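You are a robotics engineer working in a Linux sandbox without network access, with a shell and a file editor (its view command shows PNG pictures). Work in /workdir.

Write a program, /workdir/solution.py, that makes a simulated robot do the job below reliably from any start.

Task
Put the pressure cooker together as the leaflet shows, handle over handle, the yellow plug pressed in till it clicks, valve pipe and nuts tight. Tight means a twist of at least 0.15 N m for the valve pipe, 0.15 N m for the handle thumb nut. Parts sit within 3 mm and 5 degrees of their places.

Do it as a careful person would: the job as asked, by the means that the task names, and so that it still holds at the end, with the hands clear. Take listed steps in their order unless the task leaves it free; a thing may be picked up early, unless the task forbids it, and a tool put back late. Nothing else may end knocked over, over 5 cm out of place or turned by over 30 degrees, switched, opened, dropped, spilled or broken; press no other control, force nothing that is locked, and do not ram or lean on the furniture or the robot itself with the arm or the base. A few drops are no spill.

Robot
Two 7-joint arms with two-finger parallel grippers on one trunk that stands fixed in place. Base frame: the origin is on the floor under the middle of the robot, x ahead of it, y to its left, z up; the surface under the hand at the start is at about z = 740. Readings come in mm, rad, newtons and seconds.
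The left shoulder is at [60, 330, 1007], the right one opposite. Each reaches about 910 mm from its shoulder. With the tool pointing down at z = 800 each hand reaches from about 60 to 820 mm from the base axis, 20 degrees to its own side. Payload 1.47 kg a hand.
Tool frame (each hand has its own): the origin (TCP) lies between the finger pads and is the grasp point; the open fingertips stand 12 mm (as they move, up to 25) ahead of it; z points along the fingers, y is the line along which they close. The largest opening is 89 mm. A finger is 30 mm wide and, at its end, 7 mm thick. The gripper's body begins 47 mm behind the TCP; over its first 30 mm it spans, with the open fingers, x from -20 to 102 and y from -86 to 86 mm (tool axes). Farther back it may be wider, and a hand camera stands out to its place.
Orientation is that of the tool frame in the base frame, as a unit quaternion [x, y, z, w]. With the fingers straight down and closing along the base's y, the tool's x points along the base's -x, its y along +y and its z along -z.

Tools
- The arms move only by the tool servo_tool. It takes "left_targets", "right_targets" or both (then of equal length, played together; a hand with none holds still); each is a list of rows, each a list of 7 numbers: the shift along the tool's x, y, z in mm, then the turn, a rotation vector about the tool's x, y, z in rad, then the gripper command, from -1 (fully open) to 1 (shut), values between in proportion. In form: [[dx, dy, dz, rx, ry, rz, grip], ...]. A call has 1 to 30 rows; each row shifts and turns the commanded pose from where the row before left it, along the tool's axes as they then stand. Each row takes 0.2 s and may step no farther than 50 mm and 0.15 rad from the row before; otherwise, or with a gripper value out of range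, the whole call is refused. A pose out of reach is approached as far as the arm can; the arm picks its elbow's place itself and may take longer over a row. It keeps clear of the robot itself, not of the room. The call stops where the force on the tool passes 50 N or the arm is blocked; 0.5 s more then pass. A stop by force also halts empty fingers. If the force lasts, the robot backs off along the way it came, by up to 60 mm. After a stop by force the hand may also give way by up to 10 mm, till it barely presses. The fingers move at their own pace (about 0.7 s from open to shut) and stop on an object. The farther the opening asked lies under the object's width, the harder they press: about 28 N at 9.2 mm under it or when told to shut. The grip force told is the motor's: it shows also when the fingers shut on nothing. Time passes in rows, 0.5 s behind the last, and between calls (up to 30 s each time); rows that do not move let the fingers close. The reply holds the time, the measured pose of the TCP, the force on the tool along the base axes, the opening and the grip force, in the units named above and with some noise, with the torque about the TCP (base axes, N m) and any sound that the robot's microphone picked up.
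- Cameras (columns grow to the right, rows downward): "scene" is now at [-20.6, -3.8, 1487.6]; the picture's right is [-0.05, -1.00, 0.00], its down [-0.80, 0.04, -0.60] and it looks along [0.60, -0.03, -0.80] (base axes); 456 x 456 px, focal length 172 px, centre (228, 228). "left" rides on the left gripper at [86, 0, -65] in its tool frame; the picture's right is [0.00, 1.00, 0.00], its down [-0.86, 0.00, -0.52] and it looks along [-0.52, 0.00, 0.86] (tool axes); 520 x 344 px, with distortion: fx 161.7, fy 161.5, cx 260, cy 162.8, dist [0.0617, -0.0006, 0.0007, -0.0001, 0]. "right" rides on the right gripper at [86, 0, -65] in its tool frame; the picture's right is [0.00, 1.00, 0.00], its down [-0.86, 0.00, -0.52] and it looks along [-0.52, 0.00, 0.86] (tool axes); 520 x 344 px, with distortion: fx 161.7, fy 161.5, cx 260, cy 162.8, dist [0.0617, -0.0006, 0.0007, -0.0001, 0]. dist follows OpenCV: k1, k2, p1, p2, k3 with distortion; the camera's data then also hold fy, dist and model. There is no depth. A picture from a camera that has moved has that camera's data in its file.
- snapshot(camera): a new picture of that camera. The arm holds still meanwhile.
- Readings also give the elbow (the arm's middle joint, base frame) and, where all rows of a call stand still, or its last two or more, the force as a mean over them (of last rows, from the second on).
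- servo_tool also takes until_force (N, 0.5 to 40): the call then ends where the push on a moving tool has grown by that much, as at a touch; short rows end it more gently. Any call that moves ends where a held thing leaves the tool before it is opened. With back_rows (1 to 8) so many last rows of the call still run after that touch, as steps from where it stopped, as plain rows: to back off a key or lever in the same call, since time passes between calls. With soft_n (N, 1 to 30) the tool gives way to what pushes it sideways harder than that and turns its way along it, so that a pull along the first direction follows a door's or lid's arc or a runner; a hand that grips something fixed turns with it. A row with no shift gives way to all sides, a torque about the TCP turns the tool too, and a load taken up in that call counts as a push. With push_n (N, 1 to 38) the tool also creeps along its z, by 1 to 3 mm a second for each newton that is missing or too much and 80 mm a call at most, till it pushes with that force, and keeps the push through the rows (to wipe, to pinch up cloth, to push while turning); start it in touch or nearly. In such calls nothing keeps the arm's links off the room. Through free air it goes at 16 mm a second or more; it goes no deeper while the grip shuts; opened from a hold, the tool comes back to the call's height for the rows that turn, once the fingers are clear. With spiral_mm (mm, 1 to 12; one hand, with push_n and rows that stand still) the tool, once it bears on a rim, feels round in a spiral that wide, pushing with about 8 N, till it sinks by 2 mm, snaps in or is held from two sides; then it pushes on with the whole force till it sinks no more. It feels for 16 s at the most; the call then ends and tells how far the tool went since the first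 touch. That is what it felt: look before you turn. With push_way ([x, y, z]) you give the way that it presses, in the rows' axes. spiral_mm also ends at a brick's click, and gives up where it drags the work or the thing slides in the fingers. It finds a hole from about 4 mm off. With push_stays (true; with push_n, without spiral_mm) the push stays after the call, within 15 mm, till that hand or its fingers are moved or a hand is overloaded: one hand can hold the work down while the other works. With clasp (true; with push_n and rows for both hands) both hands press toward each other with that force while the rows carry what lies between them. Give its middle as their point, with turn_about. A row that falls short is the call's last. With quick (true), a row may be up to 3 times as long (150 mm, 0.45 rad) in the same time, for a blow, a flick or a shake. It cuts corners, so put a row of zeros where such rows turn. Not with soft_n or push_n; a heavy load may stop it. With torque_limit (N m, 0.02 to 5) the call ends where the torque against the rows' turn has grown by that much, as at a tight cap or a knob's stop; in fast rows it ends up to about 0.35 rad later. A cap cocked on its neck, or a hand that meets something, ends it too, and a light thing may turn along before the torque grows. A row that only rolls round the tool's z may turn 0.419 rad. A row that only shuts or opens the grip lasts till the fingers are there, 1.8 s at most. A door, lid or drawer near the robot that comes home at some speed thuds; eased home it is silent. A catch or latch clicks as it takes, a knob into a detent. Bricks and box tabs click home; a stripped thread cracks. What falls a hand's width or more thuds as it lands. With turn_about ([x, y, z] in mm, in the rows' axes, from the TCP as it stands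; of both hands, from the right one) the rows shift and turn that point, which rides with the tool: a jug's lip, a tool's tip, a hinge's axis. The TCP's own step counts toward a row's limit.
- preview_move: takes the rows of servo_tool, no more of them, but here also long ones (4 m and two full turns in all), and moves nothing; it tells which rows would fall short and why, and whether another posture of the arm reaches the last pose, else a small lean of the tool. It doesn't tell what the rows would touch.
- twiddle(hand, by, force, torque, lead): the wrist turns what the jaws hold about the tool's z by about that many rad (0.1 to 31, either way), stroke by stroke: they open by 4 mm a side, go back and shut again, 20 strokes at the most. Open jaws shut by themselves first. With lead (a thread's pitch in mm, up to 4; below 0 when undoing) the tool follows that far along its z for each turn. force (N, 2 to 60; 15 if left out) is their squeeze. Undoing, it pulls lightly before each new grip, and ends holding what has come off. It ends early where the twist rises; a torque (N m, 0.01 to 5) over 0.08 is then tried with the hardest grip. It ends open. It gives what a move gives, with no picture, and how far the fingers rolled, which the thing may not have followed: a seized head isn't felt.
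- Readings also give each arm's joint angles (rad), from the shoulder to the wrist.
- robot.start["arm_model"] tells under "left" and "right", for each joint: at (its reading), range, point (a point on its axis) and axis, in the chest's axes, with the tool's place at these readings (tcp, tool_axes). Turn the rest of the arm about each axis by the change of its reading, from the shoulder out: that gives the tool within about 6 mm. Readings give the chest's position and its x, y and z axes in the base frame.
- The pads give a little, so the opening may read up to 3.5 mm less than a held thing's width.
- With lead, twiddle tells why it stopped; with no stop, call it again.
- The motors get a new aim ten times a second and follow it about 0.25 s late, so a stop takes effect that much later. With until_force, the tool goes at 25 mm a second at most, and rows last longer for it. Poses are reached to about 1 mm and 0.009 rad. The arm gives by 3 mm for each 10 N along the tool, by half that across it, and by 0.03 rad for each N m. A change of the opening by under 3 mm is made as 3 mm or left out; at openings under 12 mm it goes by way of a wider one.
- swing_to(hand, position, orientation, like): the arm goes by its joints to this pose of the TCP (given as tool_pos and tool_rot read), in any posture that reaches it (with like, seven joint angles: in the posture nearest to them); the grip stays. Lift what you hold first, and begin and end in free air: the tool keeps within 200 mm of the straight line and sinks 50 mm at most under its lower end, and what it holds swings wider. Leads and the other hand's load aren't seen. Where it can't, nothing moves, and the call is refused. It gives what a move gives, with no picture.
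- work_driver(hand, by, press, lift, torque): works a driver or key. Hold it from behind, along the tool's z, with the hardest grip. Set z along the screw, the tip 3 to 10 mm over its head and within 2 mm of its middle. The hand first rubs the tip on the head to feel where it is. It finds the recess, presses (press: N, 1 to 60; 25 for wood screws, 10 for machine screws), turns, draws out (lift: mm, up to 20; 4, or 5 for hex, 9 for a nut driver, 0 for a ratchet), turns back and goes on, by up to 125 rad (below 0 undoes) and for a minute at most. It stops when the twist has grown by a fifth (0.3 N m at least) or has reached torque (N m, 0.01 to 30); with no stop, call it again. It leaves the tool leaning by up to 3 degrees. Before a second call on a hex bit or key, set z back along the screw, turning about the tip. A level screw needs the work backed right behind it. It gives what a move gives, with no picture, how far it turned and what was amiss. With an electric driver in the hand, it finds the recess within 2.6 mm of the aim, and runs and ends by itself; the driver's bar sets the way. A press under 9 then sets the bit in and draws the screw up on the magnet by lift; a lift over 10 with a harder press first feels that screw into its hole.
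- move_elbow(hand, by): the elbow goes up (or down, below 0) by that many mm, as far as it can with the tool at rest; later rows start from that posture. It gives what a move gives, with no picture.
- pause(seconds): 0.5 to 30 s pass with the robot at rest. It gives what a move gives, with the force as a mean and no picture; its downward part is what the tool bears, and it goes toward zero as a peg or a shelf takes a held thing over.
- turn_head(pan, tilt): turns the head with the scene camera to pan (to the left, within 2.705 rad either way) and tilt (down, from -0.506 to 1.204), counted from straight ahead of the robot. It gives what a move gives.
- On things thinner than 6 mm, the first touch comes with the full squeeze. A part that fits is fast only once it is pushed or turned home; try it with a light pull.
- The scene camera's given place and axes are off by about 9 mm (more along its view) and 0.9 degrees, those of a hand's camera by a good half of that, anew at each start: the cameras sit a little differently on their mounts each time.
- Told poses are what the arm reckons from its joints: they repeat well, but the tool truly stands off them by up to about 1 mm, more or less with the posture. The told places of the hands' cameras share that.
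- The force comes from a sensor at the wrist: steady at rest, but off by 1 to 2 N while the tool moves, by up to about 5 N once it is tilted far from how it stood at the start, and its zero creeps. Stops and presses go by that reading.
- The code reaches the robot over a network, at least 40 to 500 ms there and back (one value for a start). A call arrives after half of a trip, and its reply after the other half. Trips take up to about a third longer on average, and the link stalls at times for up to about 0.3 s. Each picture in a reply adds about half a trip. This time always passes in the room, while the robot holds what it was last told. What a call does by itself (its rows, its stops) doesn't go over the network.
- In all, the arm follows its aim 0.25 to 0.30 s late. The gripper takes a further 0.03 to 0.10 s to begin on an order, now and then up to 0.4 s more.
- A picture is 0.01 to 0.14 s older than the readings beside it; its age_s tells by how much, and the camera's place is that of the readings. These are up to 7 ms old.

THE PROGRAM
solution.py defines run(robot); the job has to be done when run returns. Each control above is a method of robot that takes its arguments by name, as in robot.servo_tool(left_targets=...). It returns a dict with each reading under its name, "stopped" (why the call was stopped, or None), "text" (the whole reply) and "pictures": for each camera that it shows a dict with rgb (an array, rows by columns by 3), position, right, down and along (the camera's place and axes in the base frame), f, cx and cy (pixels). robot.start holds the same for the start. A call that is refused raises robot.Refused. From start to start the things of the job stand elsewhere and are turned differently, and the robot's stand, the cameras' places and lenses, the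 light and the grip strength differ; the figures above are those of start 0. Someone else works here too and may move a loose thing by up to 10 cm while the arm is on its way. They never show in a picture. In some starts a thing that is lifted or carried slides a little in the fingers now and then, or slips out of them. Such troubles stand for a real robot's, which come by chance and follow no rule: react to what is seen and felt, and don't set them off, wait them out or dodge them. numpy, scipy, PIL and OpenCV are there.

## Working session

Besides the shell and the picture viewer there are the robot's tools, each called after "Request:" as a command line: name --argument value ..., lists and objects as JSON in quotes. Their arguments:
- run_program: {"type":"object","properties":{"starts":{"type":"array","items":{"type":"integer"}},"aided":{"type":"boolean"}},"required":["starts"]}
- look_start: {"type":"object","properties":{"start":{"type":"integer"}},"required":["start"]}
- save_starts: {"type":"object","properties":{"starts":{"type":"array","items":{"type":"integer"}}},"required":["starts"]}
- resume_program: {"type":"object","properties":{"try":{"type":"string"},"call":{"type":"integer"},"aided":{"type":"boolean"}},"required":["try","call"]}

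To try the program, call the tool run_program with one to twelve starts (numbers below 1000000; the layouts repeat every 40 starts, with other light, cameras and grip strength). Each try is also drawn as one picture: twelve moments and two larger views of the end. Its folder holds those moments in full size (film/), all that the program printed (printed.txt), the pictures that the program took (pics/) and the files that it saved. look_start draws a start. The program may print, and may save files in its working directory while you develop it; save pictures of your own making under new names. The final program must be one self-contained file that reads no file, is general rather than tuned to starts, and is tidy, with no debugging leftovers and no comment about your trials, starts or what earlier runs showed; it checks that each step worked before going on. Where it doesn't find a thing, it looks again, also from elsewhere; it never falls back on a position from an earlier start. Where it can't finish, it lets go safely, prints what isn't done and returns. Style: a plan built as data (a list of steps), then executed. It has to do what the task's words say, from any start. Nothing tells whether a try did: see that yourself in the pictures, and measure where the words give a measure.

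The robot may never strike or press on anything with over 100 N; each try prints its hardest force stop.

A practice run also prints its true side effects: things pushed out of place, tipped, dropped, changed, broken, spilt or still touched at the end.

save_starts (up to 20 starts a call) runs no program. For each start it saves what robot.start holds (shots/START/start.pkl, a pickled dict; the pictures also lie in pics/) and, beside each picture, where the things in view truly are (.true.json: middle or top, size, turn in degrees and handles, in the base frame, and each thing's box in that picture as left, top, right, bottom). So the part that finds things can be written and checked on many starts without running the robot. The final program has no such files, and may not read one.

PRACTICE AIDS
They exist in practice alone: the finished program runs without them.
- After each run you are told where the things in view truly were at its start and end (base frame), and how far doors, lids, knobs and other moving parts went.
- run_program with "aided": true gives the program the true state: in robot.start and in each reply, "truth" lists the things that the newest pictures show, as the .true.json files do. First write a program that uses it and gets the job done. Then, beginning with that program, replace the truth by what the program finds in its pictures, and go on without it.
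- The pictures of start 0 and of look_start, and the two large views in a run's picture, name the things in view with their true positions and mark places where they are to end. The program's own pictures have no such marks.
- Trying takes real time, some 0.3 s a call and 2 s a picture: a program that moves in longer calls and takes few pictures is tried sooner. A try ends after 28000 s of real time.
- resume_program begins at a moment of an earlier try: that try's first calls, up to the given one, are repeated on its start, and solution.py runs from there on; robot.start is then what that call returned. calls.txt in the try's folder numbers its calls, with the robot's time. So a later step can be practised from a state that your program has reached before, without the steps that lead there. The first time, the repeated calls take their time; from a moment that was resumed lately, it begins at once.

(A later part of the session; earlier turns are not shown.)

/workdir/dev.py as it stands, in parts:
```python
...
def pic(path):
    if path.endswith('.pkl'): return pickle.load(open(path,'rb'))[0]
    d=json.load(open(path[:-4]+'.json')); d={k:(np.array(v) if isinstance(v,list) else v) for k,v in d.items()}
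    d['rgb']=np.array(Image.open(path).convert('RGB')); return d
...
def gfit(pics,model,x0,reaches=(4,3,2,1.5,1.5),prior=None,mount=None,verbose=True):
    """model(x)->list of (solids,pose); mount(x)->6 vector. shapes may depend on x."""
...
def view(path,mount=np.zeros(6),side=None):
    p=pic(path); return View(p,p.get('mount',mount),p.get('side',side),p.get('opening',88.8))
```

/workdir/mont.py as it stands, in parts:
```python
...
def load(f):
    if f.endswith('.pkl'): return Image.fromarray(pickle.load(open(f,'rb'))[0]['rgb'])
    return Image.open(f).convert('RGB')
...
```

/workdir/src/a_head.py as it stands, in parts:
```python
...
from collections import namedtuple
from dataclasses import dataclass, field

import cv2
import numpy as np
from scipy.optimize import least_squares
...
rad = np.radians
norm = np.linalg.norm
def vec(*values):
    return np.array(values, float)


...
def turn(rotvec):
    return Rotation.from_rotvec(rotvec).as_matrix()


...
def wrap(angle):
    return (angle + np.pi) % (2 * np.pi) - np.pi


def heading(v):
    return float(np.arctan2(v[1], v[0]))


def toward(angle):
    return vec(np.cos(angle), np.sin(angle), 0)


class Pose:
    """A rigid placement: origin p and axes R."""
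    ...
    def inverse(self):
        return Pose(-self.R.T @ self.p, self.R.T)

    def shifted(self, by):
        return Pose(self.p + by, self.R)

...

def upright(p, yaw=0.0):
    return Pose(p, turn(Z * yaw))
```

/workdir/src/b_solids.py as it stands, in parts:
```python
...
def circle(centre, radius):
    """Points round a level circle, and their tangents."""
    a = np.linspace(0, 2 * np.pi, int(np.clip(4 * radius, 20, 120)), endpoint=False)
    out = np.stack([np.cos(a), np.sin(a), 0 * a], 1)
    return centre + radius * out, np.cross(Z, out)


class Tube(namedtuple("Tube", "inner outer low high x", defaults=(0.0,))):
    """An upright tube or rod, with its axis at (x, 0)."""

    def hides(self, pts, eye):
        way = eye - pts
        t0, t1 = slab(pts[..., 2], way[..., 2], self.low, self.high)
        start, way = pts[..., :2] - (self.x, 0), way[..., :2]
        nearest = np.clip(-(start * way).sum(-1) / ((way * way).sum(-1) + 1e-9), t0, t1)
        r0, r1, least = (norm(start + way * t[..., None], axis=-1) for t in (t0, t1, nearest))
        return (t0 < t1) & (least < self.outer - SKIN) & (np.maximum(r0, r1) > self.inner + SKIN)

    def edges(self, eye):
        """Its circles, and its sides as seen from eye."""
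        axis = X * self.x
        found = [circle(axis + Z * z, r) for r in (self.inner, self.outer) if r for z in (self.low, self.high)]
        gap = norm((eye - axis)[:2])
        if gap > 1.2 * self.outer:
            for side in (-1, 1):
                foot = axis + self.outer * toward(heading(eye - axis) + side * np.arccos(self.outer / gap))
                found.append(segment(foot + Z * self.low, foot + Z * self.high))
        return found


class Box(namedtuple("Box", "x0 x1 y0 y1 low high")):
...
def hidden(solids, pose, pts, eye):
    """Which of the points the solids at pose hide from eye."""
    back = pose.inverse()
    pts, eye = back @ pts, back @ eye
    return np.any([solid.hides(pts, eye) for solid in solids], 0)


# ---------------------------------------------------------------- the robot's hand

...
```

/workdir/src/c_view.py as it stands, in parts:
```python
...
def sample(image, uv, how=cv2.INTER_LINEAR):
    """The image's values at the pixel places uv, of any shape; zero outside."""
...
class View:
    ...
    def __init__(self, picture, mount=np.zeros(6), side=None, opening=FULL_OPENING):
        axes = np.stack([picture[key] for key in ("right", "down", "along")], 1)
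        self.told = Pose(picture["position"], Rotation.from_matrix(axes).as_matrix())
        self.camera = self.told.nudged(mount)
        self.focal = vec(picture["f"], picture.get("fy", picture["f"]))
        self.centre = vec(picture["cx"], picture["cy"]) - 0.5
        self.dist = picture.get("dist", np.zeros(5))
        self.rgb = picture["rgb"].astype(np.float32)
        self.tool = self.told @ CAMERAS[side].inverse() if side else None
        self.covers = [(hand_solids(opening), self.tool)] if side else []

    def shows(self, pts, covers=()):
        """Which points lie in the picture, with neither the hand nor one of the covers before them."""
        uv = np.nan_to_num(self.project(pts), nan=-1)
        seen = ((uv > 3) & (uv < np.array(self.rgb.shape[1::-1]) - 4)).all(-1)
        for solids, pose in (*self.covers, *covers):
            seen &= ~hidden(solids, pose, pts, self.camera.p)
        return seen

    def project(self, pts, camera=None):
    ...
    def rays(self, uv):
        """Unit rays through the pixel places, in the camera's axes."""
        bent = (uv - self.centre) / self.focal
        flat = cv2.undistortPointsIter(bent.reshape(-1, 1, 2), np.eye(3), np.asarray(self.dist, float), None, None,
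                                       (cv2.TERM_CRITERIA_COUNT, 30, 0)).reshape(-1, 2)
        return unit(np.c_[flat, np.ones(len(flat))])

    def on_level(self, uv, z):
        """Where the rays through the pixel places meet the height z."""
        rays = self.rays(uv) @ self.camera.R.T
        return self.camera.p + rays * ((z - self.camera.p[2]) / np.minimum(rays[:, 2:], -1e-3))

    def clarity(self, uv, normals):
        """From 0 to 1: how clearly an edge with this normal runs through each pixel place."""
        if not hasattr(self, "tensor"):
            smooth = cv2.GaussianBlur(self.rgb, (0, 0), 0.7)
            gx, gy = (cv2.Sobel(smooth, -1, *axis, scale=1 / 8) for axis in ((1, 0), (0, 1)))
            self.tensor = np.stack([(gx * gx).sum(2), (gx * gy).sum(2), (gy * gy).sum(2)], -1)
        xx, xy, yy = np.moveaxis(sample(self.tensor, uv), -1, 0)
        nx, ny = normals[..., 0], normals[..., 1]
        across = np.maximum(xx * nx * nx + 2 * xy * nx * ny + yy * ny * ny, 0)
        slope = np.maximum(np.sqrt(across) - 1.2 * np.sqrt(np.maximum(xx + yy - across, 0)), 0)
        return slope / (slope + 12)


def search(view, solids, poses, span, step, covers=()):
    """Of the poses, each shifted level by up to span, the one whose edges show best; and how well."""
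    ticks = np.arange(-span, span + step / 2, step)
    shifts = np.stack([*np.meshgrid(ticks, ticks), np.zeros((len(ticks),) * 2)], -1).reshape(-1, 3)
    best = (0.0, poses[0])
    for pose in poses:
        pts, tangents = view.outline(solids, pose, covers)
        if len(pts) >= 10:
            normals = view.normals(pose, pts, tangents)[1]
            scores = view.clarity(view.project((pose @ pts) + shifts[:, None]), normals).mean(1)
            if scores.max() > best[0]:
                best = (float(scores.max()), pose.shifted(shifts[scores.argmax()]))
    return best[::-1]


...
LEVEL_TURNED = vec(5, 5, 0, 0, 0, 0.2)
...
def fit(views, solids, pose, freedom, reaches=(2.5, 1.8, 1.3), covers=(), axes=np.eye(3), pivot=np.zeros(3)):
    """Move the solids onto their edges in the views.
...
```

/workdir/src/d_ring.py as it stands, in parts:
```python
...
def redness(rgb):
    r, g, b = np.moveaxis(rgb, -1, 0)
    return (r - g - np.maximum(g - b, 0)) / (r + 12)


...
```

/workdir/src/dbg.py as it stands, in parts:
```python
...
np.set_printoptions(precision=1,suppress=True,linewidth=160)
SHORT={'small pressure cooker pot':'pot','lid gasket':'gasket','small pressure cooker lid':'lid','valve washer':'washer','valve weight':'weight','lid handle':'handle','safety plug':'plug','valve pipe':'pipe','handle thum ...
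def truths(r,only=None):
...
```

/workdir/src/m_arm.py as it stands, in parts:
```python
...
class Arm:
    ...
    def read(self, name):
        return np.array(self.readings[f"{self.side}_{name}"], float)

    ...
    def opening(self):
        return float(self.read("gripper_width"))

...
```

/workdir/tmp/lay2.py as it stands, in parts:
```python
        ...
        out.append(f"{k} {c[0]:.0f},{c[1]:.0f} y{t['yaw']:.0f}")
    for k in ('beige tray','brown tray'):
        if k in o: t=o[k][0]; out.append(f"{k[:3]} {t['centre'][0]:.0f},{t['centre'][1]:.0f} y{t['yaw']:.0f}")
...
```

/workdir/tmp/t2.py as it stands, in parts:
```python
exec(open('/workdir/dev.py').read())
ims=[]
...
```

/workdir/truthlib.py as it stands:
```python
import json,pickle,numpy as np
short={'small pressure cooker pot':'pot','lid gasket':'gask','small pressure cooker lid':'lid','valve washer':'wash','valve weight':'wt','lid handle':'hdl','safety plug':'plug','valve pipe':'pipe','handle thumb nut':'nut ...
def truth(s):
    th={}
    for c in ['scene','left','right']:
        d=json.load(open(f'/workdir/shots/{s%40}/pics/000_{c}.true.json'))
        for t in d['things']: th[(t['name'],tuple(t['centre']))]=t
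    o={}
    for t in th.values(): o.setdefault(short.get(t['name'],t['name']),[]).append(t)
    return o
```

View /workdir/tmp/m2.png

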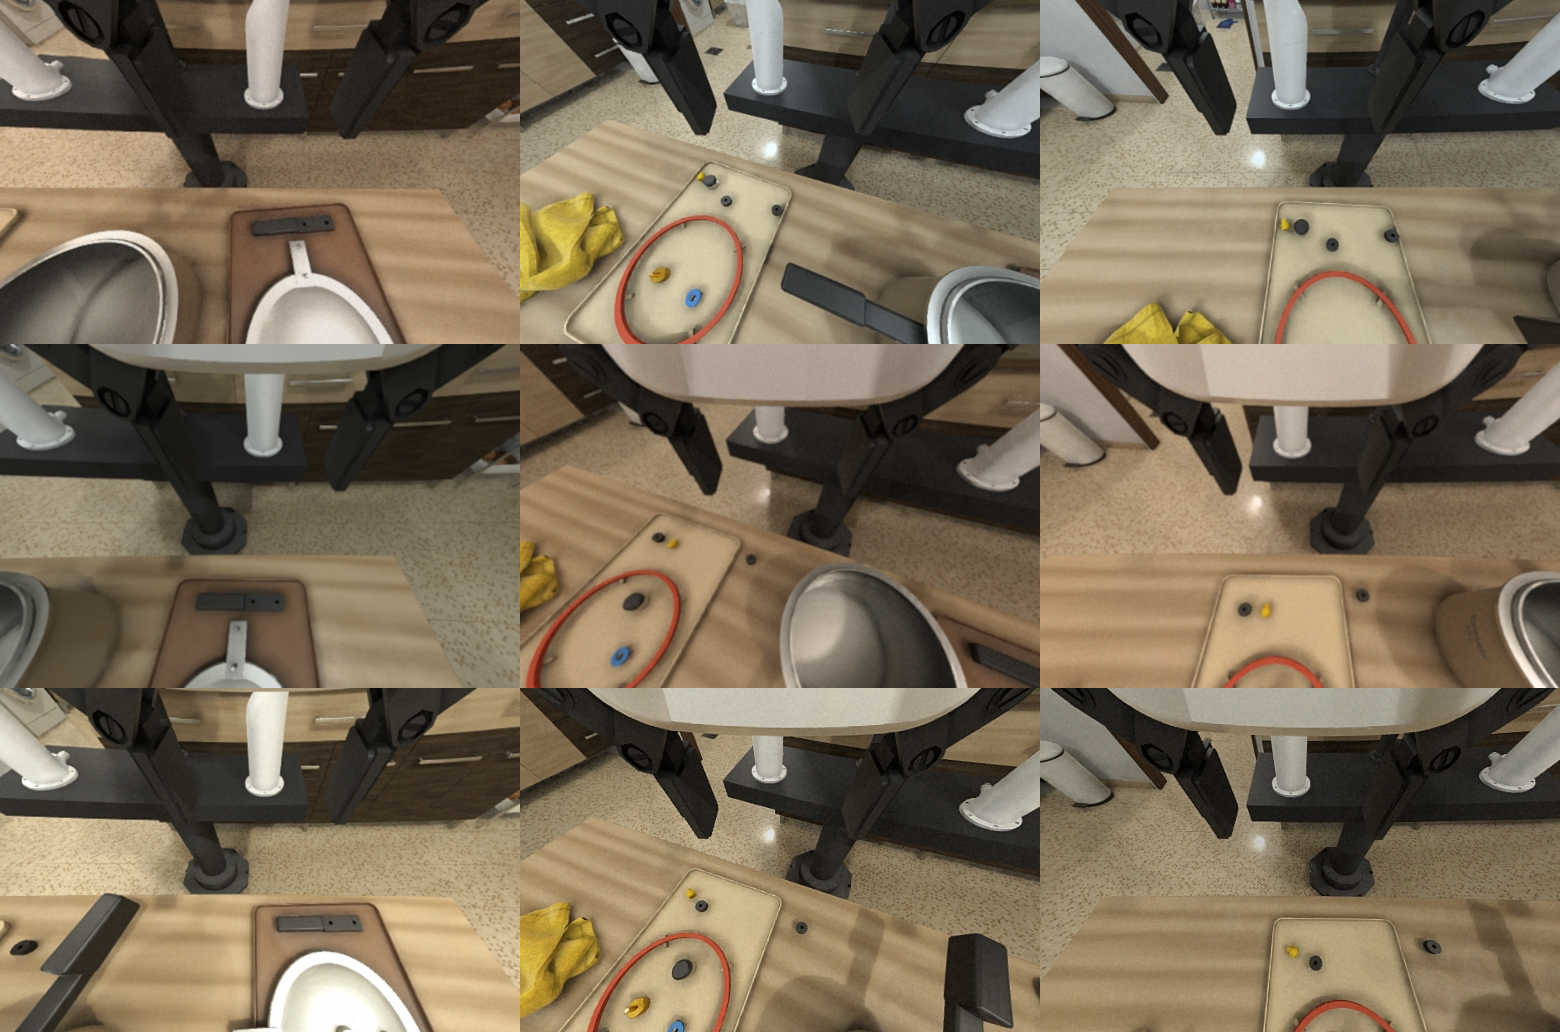

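```bash
cd /workdir && cat > tmp/t1.py <<'EOF'
exec(open('/workdir/dev.py').read())
S=sorted(glob.glob('runs/025_start*'))
def col(v,p): return sample(v.rgb,v.project(np.array(p,float)[None]))[0]
for d in S:
    out=[]
    for kind,name,off in (('plug','safety plug',(0,0,6)),('pipe','valve pipe',(0,6,0)),('washer','valve washer',(0,7,1)),('nut','handle thumb nut',(0,7,8)),('handle','lid handle',(0,0,8))):
        fs=sorted(glob.glob(f'{d}/near_{kind}*.pkl'))
        if not fs: continue
        p,T=pickle.load(open(fs[0],'rb')); v=view(fs[0])
        c=[t['centre'] for t in T if t['name']==name]
        if not c: continue
        c=vec(*min(c,key=lambda q:norm(np.array(q)-v.camera.p)))
        a=col(v,c+off); b=col(v,c+(32,0,-8))
        out.append(f"{kind[:3]} {a.astype(int).tolist()}/{b.astype(int).tolist()}".replace(' ','').replace('[',' ',1))
    print(d[-2:],' '.join(out))
# tray
R=[]
for d in S[:8]:
    pics=[pic(f'{d}/calright{i}.pkl') for i in (2,3,4)]; m=pic(glob.glob(f'{d}/near_plug.pkl')[0])['mount']
    T=[t for t in pickle.load(open(f'{d}/surveyR.pkl','rb'))[1] if t['name']=='beige tray'][0]
    if not R: print(T)
    def model(x):
        a,b,w,h=x[3:7]
        return [([Box(-a+25,a-25,b-w,b,4,h),Box(-a+25,a-25,-b,w-b,4,h),Box(a-w,a,-b+25,b-25,4,h),Box(-a,w-a,-b+25,b-25,4,h)],upright((x[0],x[1],740),x[2]/100))]
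    x=gfit(pics,model,[*T['centre'][:2],rad(T['yaw']+90)*100,165,115,3.5,12],prior=[3,3,3,5,5,2,2],mount=lambda x:m,verbose=False); R.append(x); print(x)
EOF
python3 tmp/t1.py
```

```text
41 plu 236,208,56]/[228,214,173] pip 149,115,35]/[225,207,169] was 87,155,227]/[229,212,171] nut 55,56,54]/[177,154,120] han 70,69,67]/[63,49,38]
42 plu 225,185,41]/[126,80,57] pip 144,103,28]/[218,192,145] was 81,140,195]/[228,199,151] nut 60,54,53]/[224,199,151] han 78,75,70]/[210,206,196]
45 plu 192,167,35]/[179,169,141] pip 138,107,32]/[215,201,167] was 65,125,192]/[182,171,142] nut 39,42,43]/[174,166,138] han 55,49,46]/[59,46,34]
47 plu 199,154,27]/[189,158,120] pip 78,62,45]/[158,129,95] was 69,116,162]/[198,168,127] nut 43,38,34]/[136,107,78] han 47,47,45]/[128,128,122]
48 plu 242,190,40]/[203,171,130] pip 144,102,29]/[204,174,134] was 63,107,156]/[178,151,117] nut 59,55,52]/[205,173,129] han 52,50,47]/[107,81,63]
51 plu 238,193,39]/[184,160,125] pip 161,122,43]/[163,136,106] was 70,124,182]/[193,172,138] nut 54,53,50]/[208,186,148] han 61,60,57]/[56,44,35]
56 plu 200,170,30]/[179,166,127] pip 125,97,26]/[169,157,120] was 58,107,157]/[162,150,115] nut 39,40,37]/[168,157,121] han 66,62,55]/[221,210,190]
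57 plu 228,192,36]/[204,188,145] pip 133,102,29]/[207,190,147] was 74,132,188]/[199,182,142] nut 54,55,50]/[203,188,147] han 55,56,54]/[186,190,184]
70 plu 175,146,27]/[155,143,112] pip 121,93,26]/[175,164,128] was 52,99,149]/[152,141,112] nut 41,41,39]/[172,159,127] han 53,57,55]/[102,88,73]
73 plu 176,144,24]/[167,149,116] pip 128,95,24]/[114,95,71] was 59,104,154]/[172,153,120] nut 35,33,32]/[130,112,87] han 68,68,65]/[212,212,204]
74 plu 215,181,36]/[216,198,151] pip 137,103,26]/[191,170,129] was 73,128,178]/[204,182,138] nut 48,49,44]/[203,180,136] han 76,72,67]/[132,106,81]
76 plu 244,198,35]/[182,157,116] pip 78,63,46]/[213,184,143] was 80,139,199]/[226,200,155] nut 54,51,47]/[223,198,156] han 61,57,54]/[178,169,160]
{'name': 'beige tray', 'centre': [610.0, -344.0, 746.0], 'size': [230.0, 330.0, 12.0], 'yaw': -89.0, 'tilt': 0, 'foot_top_z': [740.0, 752.0]}
[ 610.37 -342.11    0.89  163.9   113.16    0.04   12.25]
[ 665.61 -334.53    0.29  163.09  113.66   -0.03   12.32]
[ 610.52 -240.59   -4.97  163.47  115.65    0.02    9.26]
[ 665.09 -334.71   -0.24  164.78  115.54    0.18    8.97]
[ 665.18 -285.21   -0.16  164.48  114.92   -0.      9.97]
[ 615.09 -285.16   -0.19  164.74  116.16    0.02    9.15]
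[ 665.14 -285.85   -0.03  164.61  115.31    2.85   12.1 ]
[ 615.72 -384.48   -0.19  162.49  113.74    0.04   11.76]
```

```bash
cd /workdir && python3 - <<'EOF'
s=open('src/b_solids.py').read()
s=s.replace('''class Tube(namedtuple''','''def distance(excess):
    """The signed distance to a solid, from how far points lie beyond each of its bounds."""
    return norm(np.maximum(excess, 0), axis=-1) + np.minimum(excess.max(-1), 0)


class Tube(namedtuple''')
s=s.replace('''    def edges(self, eye):
        """Its circles''','''    def gap(self, pts):
        r = norm(pts[:, :2] - (self.x, 0), axis=1)
        return distance(np.stack([np.maximum(r - self.outer, self.inner - r if self.inner else -self.outer),
                                  np.maximum(self.low - pts[:, 2], pts[:, 2] - self.high)], 1))

    def moved(self, x, z):
        return Tube(self.inner, self.outer, self.low + z, self.high + z, self.x + x)

    def edges(self, eye):
        """Its circles''')
s=s.replace('''    def edges(self, eye):
        xs, ys, zs''','''    def gap(self, pts):
        return distance(np.maximum(np.array(self[::2]) - pts, pts - np.array(self[1::2])))

    def moved(self, x, z):
        return Box(*(np.array(self) + (x, x, 0, 0, z, z)))

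    def edges(self, eye):
        xs, ys, zs''')
i=s.index('# ---------------------------------------------------------------- the robot')
s=s[:i]+'''@lru_cache(maxsize=256)
def wireframe(solids):
    return np.concatenate([pts for solid in solids for pts, _ in solid.edges(vec(1000, 0, 0))])


def separation(solids, pose, others, other_pose, far=40.0):
    """The distance between two groups of solids, up to far; below zero where they overlap."""
    least, there = far, pose.inverse() @ other_pose
    for these, those, placed in ((solids, others, there), (others, solids, there.inverse())):
        pts, bounds = placed @ wireframe(those), wireframe(these)
        pts = pts[((pts > bounds.min(0) - far) & (pts < bounds.max(0) + far)).all(1)]
        if len(pts):
            least = min(least, *(solid.gap(pts).min() for solid in these))
    return float(least)


# ---------------------------------------------------------------- the robot's hand

FULL_OPENING = 88.8
FINGER = 15.0  # half a finger's width
CAMERA_AXES = turn([-0.4260, -0.4259, 1.5285])
CAMERAS = {"left": Pose((86.1, 0.7, -65.5), CAMERA_AXES), "right": Pose((87.0, -0.85, -65.7), CAMERA_AXES)}
CAMERA_AND_WRIST = (Box(25, 102, -25, 25, -110, -47), Box(-45, 50, -55, 55, -260, -105))


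def tip_length(opening):
    """How far the fingertips stand ahead of the TCP at this opening."""
    return float(np.interp(opening, [0, 11, 22, 36, 53, 71, 89], [24.5, 25.0, 24.9, 24.2, 22.1, 18.1, 12.0]))


def hand_solids(opening, margin=0.0):
    """Boxes round the fingers and the gripper's body, in the tool frame."""
    half, tip, wide = round(opening) / 2, tip_length(round(opening)), FINGER + margin
    boxes = [Box(-22, 30, -86, 86, -105, -47 + margin)]
    for side in (-1, 1):
        boxes += [Box(-wide, wide, *sorted((side * (half + 0.5), side * (half + 8 + margin))), -50, tip),
                  Box(-wide - 3, wide + 5, *sorted((side * (half + 2), side * (half + 45))), -50, tip - 33)]
    return tuple(boxes)


# ---------------------------------------------------------------- the things
# Each has its origin under its middle. Pot, lid and handle have theirs on the
# cooker's axis, with x along the handles.

TABLE = 740.0
TRAY_FLOOR, TRAY_RIM, STAND = 4.0, 12.0, 8.0
FLANGE, LIP, LID_SEAT = 117.0, 123.0, 113.3
BOSS_TOP, STEM_TOP = 35.6, 47.0
SOCKET_X, SOCKET_TOP = -50.0, 29.3
BRACKET_TOP, STUD_TOP, STUDS_X = 17.0, 42.0, (94.0, 136.0)
TAB_TOP = 12.0


def yellow(rgb, table):
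    return rgb[..., 1] - rgb[..., 2] > 0.33 * (rgb[..., 1] + rgb[..., 2]) + 4


def blue(rgb, table):
    return rgb[..., 2] - rgb[..., 0] > 0.14 * (rgb[..., 2] + rgb[..., 0]) + 8


def black(rgb, table):
    return (rgb[..., 0] < 0.52 * table[0]) & (rgb[..., 2] > min(0.76, 1.06 * table[2] / table[0]) * rgb[..., 0])


class Kind(namedtuple("Kind", "name solids tint hold", defaults=(None, 0.0))):
    """A kind of thing. Small round parts are held with the fingertips at the height hold."""

    @property
    def body(self):
        """The thickest of its solids."""
        return max(self.solids, key=lambda solid: solid.outer)

    @property
    def height(self):
        return max(solid.high for solid in self.solids)


TRAY = Kind("tray", (Box(-150, 150, -115, -112, TRAY_FLOOR, TRAY_RIM), Box(-150, 150, 112, 115, TRAY_FLOOR, TRAY_RIM),
                     Box(-165, -162, -100, 100, TRAY_FLOOR, TRAY_RIM), Box(162, 165, -100, 100, TRAY_FLOOR, TRAY_RIM)))
RESTS = Kind("rests", (Box(66, 84, 26, 44, 0, TRAY_FLOOR + STAND),
                       *(Box(x - 10, x + 10, y - 10, y + 10, 0, 20) for x in (-13, 113) for y in (-63, 63))))
POT = Kind("pot", (Tube(80, 83.3, 0, LIP), Tube(83.3, 94.3, FLANGE - 3, FLANGE),
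                   Box(83, 150, -12, 12, 98, 111), Box(150, 234, -13.7, 13.7, 98, 129.5)))
GASKET = Kind("gasket", (Tube(85.7, 93.4, 0, 8),))
LID = Kind("lid", (Tube(0, 99.2, 0, 13.5), Tube(0, 96.5, 13.5, 16.5), Tube(0, 14, 22, BOSS_TOP),
                   Tube(0, 3.9, BOSS_TOP, STEM_TOP - 1), Tube(5.6, 8.6, 20, SOCKET_TOP, SOCKET_X),
                   Box(80.3, 145.9, -13, 13, 14.5, BRACKET_TOP),
                   *(Tube(0, 2.8, BRACKET_TOP, STUD_TOP - 0.5, x) for x in STUDS_X)))
HANDLE = Kind("handle", (Box(82.3, 150, -13.8, 13.8, 0, TAB_TOP), Box(150, 234, -13, 13, 0, 17),
                         *(Tube(3.55, 3.6, TAB_TOP - 0.01, TAB_TOP, x) for x in STUDS_X)), black)
PLUG = Kind("plug", (Tube(0, 4.7, 0, 8), Tube(0, 7.9, 8, 19.5)), yellow, 10.0)
WASHER = Kind("washer", (Tube(4.3, 10.9, 0, 3),), blue, -0.5)
PIPE = Kind("valve pipe", (Tube(0, 10.9, 0, 13.7), Tube(0, 3.3, 13.7, 29.3)), yellow, 4.0)
WEIGHT = Kind("weight", (Tube(0, 13.8, 0, 16), Tube(0, 13.9, 16, 24)), black, 10.0)
NUT = Kind("nut", (Tube(0, 6.8, 0, 5), Tube(3, 10.8, 5, 16)), black, 8.0)
SMALL = (PLUG, WASHER, PIPE, WEIGHT, NUT)


@dataclass(eq=False)
class Thing:
    """A thing at a pose, with the solids of what has been mounted on it."""
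    kind: Kind
    pose: Pose
    mounted: tuple = ()

    @property
    def solids(self):
        return self.kind.solids + self.mounted

    @property
    def middle(self):
        pts = wireframe(self.kind.solids)
        return self.pose @ ((pts.min(0) + pts.max(0)) / 2)
'''
open('src/b_solids.py','w').write(s)
s=open('src/a_head.py').read()
s=s.replace("from dataclasses import dataclass, field\n","from dataclasses import dataclass\nfrom functools import lru_cache\nfrom itertools import product\n")
s=s.replace('''def upright(p, yaw=0.0):
    return Pose(p, turn(Z * yaw))
''','''def upright(p, yaw=0.0):
    return Pose(p, turn(Z * yaw))


def degrees(first, last, step):
    return rad(np.arange(first, last + step / 2, step))
''')
open('src/a_head.py','w').write(s)
s=open('src/c_view.py').read()
s=s.replace("self.covers = [(hand_solids(opening), self.tool)]","self.covers = [(hand_solids(opening, 2.0), self.tool)]")
open('src/c_view.py','w').write(s)
EOF
cat > src/e_find.py <<'EOF'


# ---------------------------------------------------------------- finding things in pictures

WORK_AREA = vec(340, -640), vec(930, 680)


def in_work_area(pts):
    return ((pts[..., :2] > WORK_AREA[0]) & (pts[..., :2] < WORK_AREA[1])).all(-1)


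def blobs(view, tint, areas, covers=()):
    """The pixel places of each patch of this tint that would cover such an area of the table."""
    ground = view.ground(TABLE + 8)
    on_table = in_work_area(ground)
    mask = on_table & tint(cv2.GaussianBlur(view.rgb, (0, 0), 0.7), np.median(view.rgb[on_table], 0))
    mask[mask] = view.shows(ground[mask], covers)
    mask = cv2.morphologyEx(mask.astype(np.uint8), cv2.MORPH_CLOSE, np.ones((3, 3)))
    footprint = np.abs(np.cross(*np.gradient(ground, axis=(0, 1)))[..., 2])
    count, labels = cv2.connectedComponents(mask)
    sizes = np.bincount(labels.ravel(), footprint.ravel())
    return [np.argwhere(labels == k)[:, ::-1] for k in range(1, count) if areas[0] < sizes[k] < areas[1]]


def attitudes(kind):
    """The ways a small part can rest over the origin: standing, on its head, or on its side."""
    ways = [Pose()]
    if kind.height > kind.body.outer:
        ways.append(Pose(Z * kind.height, turn(X * np.pi)))
        side = Pose((-kind.height / 2, 0, kind.body.outer), turn(Y * np.pi / 2))
        ways += [upright(np.zeros(3), yaw) @ side for yaw in degrees(0, 345, 15)]
    return ways


def match_shape(view, blob, floor, kind):
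    """The attitude in which the part covers the blob best: how well, from 0 to 1, and its pose."""
    centre = view.on_level(blob.mean(0)[None], floor + kind.height / 2)[0]
    margin = int(2200 / (view.camera.p[2] - floor))
    low, high = blob.min(0) - margin, blob.max(0) + margin + 1
    seen = np.zeros(high - low, bool)
    seen[tuple((blob - low).T)] = True
    far = view.on_level(np.argwhere(seen | True) + low, floor - 1)
    seen, best = seen.ravel(), (0.0, None)
    for rank, attitude in enumerate(attitudes(kind)):
        pose = attitude.shifted((centre[0], centre[1], floor))
        drawn = hidden(kind.solids, pose, far, view.camera.p)
        if drawn.any():
            pose = pose.shifted(0.92 * (far[seen].mean(0) - far[drawn].mean(0)))
            drawn = hidden(kind.solids, pose, far, view.camera.p)
            overlap = (drawn & seen).sum() / (drawn | seen).sum() - 0.04 * (rank > 0)
            best = max(best, (overlap, pose), key=lambda match: match[0])
    return best


def small_parts(view, floor_at, covers, within):
    """The small parts that lie within this distance of the camera's foot."""
    found = []
    for tint in (yellow, blue, black):
        for blob in blobs(view, tint, (110, 1500), covers):
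            p = view.on_level(blob.mean(0)[None], TABLE + 12)[0]
            if norm((p - view.camera.p)[:2]) < within:
                overlap, pose, kind = max(((*match_shape(view, blob, floor_at(p), kind), kind)
                                           for kind in SMALL if kind.tint is tint), key=lambda match: match[0])
                if overlap > 0.55:
                    found.append(Thing(kind, pose))
    return found


def spot_gasket(view, z):
    """Where most red pixels lie on a circle of the gasket's size, and the share of it that they cover."""
    ground = view.ground(z + 6)
    red = ground[in_work_area(ground) & (redness(view.rgb) > 0.25)][:, :2]
    if len(red) < 50:
        return None, 0.0
    rim = circle(np.zeros(3), 89.5)[0][:, :2]
    centres = (red[::1 + len(red) // 400, None] + rim).reshape(-1, 2)
    votes, xs, ys = np.histogram2d(*centres.T, [np.arange(a, b, 4) for a, b in zip(*WORK_AREA)])
    i, j = np.unravel_index(cv2.GaussianBlur(votes, (0, 0), 1).argmax(), votes.shape)
    centre = vec(xs[i] + 2, ys[j] + 2, z)
    return Pose(centre), float(np.mean(norm(rim[:, None] + centre[:2] - red, axis=-1).min(1) < 6))


def spot_round(view, kind, z, covers=()):
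    """The pose of the pot or lid whose rim and handle show best, and how well."""
    rim, handle = kind.solids[:2], tuple(solid for solid in kind.solids if isinstance(solid, Box))
    places = [Pose((x, y, z)) for x in np.arange(480, 861, 95.0) for y in np.arange(-240, 561, 100.0)]
    pose, score = search(view, rim, places, 50, 3, covers, 60)
    pose = search(view, rim, [pose], 4, 1, covers)[0]
    turned = [upright(pose.p, yaw) for yaw in degrees(0, 358, 2)]
    return search(view, handle, turned, 0, 1, [(rim, pose), *covers])[0], score


def spot_handle(view, floor_at, covers=()):
    """The pose of the long black bar, with its holes where they show, and how well it fits."""
    best = (None, 0.0)
    for blob in blobs(view, black, (2500, 8000), covers):
        pts = view.on_level(blob.astype(float), floor_at(view.on_level(blob.mean(0)[None], TABLE + 12)[0]) + 12)
        along = np.linalg.svd(pts - pts.mean(0), full_matrices=False)[2][0]
        ends = np.percentile((pts - pts.mean(0)) @ along, (0.5, 99.5))
        middle = pts.mean(0) + along * ends.mean() - Z * 12
        ways = []
        for way in (along, -along):
            pose = search(view, HANDLE.solids, [upright(middle - 158 * way, heading(way))], 5, 1, covers)[0]
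            pose, share = fit([view], HANDLE.solids, pose, LEVEL_TURNED, covers=covers, pivot=X * 158)
            holes, plain = (sample(view.rgb, view.project(pose @ np.array([(x, 0, TAB_TOP - 1) for x in xs])))
                            for xs in (STUDS_X, (108, 122)))
            ways.append((norm(holes - plain, axis=1).sum(), pose, share))
        if abs(np.ptp(ends) - 152) < 25:
            best = max(best, max(ways, key=lambda way: way[0])[1:], key=lambda found: found[1])
    return best


def spot_tray(view, near):
    """The pose of the tray that lies round near, and how well it shows."""
    pose = search(view, TRAY.solids, [upright((near[0] - 50, near[1], TABLE), yaw) for yaw in degrees(-24, 24, 2)],
                  120, 4, count=70)[0]
    return fit([view], TRAY.solids, pose, LEVEL_TURNED)
EOF
python3 - <<'EOF'
s=open('/workdir/src/c_view.py').read()
s=s.replace('''def search(view, solids, poses, span, step, covers=()):
    """Of the poses, each shifted level by up to span, the one whose edges show best; and how well."""
''','''def search(view, solids, poses, span, step, covers=(), count=400):
    """Of the poses, each shifted level by up to span, the one whose edges show best; and how well."""
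''')
s=s.replace('''        if len(pts) >= 10:
            normals = view.normals(pose, pts, tangents)[1]
            scores = view.clarity(view.project((pose @ pts) + shifts[:, None]), normals).mean(1)
''','''        if len(pts) >= 10:
            weight = len(pts) / (len(pts) + 0.08 * len(wireframe(solids)))
            pts, tangents = (values[::1 + len(values) // count] for values in (pts, tangents))
            normals = view.normals(pose, pts, tangents)[1]
            scores = weight * view.clarity(view.project((pose @ pts) + shifts[:, None]), normals).mean(1)
''')
s=s.replace('''        flat = cv2.undistortPointsIter(bent.reshape(-1, 1, 2)''','''        flat = cv2.undistortPointsIter(bent.reshape(-1, 1, 2).astype(float)''')
s=s.replace('''    def clarity(self''','''    def ground(self, z):
        """For each pixel, where its ray meets the height z."""
        rows, columns = self.rgb.shape[:2]
        return self.on_level(np.indices((rows, columns))[::-1].reshape(2, -1).T, z).reshape(rows, columns, 3)

    def clarity(self''')
open('/workdir/src/c_view.py','w').write(s)
EOF
cat > tmp/t1.py <<'EOF'
exec(open('/workdir/dev.py').read())
import time
from truthlib import truth
NM={'plug':'plug','washer':'wash','valve pipe':'pipe','weight':'wt','nut':'nut'}
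for d in sorted(glob.glob('runs/025_start*')):
    s=int(d[-2:]); T=truth(s); out=[]; t0=time.time()
    g=T['gask'][0]; tr=upright(vec(*g['centre'][:2],740)-50*toward(rad(g['yaw']+90)),rad(g['yaw']+90))
    floor=lambda p: TABLE+4*(np.abs((tr.inverse()@p)[:2])<(165,115)).all()
    t=T['pot'][0]; pot=upright(vec(*t['centre'][:2],740)-70.5*toward(rad(t['yaw'])),rad(t['yaw']))
    for f in sorted(glob.glob(f'{d}/near_*.pkl')):
        if 'lid' in f or 'handle' in f: continue
        v=view(f)
        for th in small_parts(v,floor,[(POT.solids,pot)],45):
            c=th.middle; ts=T.get(NM[th.kind.name],[])
            t=min(ts,key=lambda t:norm(c[:2]-t['centre'][:2])) if ts else None
            e=norm(c[:2]-t['centre'][:2]) if t else -1
            out.append(f"{th.kind.name[-4:]} {e:.1f}"+(f" T{np.degrees(th.pose.tilt):.0f}/{t['tilt']}" if th.pose.tilt>.1 or (t and t['tilt']) else ''))
    v=view(f'{d}/near_handle.pkl'); P,q=spot_handle(v,lambda p:744.); t=T['hdl'][0]
    out.append(f"hdl {norm((P@vec(158,0,0))[:2]-t['centre'][:2]):.0f} {np.degrees(wrap(P.yaw-rad(t['yaw']))):.0f} q{q:.2f}" if P else 'hdl none')
    print(s,'|'.join(out),round(time.time()-t0,1))
EOF
python3 tmp/t1.py
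```

```text
41 nut 0.3|nut 0.8|pipe 0.6|plug 1.3 T90/90|sher 0.9|nut 205.6 T180/0|ight 0.9|hdl 3 -0 q0.95 3.4
42 nut 1.1|nut 1.8 T180/0|pipe 1.2|plug 0.5 T90/90|sher 1.4|plug 0.7 T90/90|ight 0.3|hdl 7 0 q0.67 3.3
45 nut 1.3|nut 1.0|pipe 1.1|plug 0.7 T90/90|ight 1.1|sher 0.3|nut 164.4 T180/0|plug 0.2 T90/90|ight 0.6|hdl 4 2 q0.50 3.6
47 nut 0.2|plug 0.7 T90/90|nut 1.2 T180/0|pipe 0.7 T90/90|plug 1.2 T90/90|nut 2.4 T180/0|sher 1.0|nut 204.9 T90/0|ight 0.5|hdl 6 3 q0.20 3.5
48 nut 0.9|nut 0.9|pipe 0.8|plug 1.0 T90/90|sher 1.1|nut 193.2 T180/0|ight 1.0|hdl 6 -0 q0.89 3.4
51 nut 0.2|nut 0.3|pipe 0.1 T90/90|plug 0.3 T90/90|sher 0.7|nut 189.1 T180/0|ight 1.0|hdl 6 3 q0.38 3.6
56 nut 1.0|nut 1.3|pipe 1.5|plug 0.7 T90/90|sher -1.0|nut 181.2 T180/0|ight 1.6|hdl 5 -0 q0.61 2.9
57 nut 1.0 T180/0|plug 1.1 T90/90|nut 1.0 T180/0|pipe 0.9|plug 1.0 T90/90|sher 1.2|nut 204.3 T90/0|ight 0.6|hdl 3 0 q0.66 2.8
70 plug 0.5 T90/90|nut 0.2|nut 0.2|pipe 0.1|plug 0.5 T90/90|sher 0.8|nut 179.1 T180/0|ight 0.2|hdl 3 0 q0.75 3.1
73 nut 0.9|nut 0.5|pipe 0.4 T90/90|plug 0.5|sher 1.5|nut 199.1 T90/0|ight 0.8|hdl 6 1 q0.63 3.3
74 nut 1.4 T180/0|nut 1.5|pipe 1.1|plug 1.0 T90/90|nut 1.0 T180/0|sher 1.2|ight 1.6|hdl 4 -0 q0.83 3.9
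76 nut 0.6|nut 0.8|pipe 0.3 T90/90|plug 1.2 T90/90|sher 1.7|nut 203.1 T180/0|ight 1.2|hdl 5 0 q0.69 3.2
```

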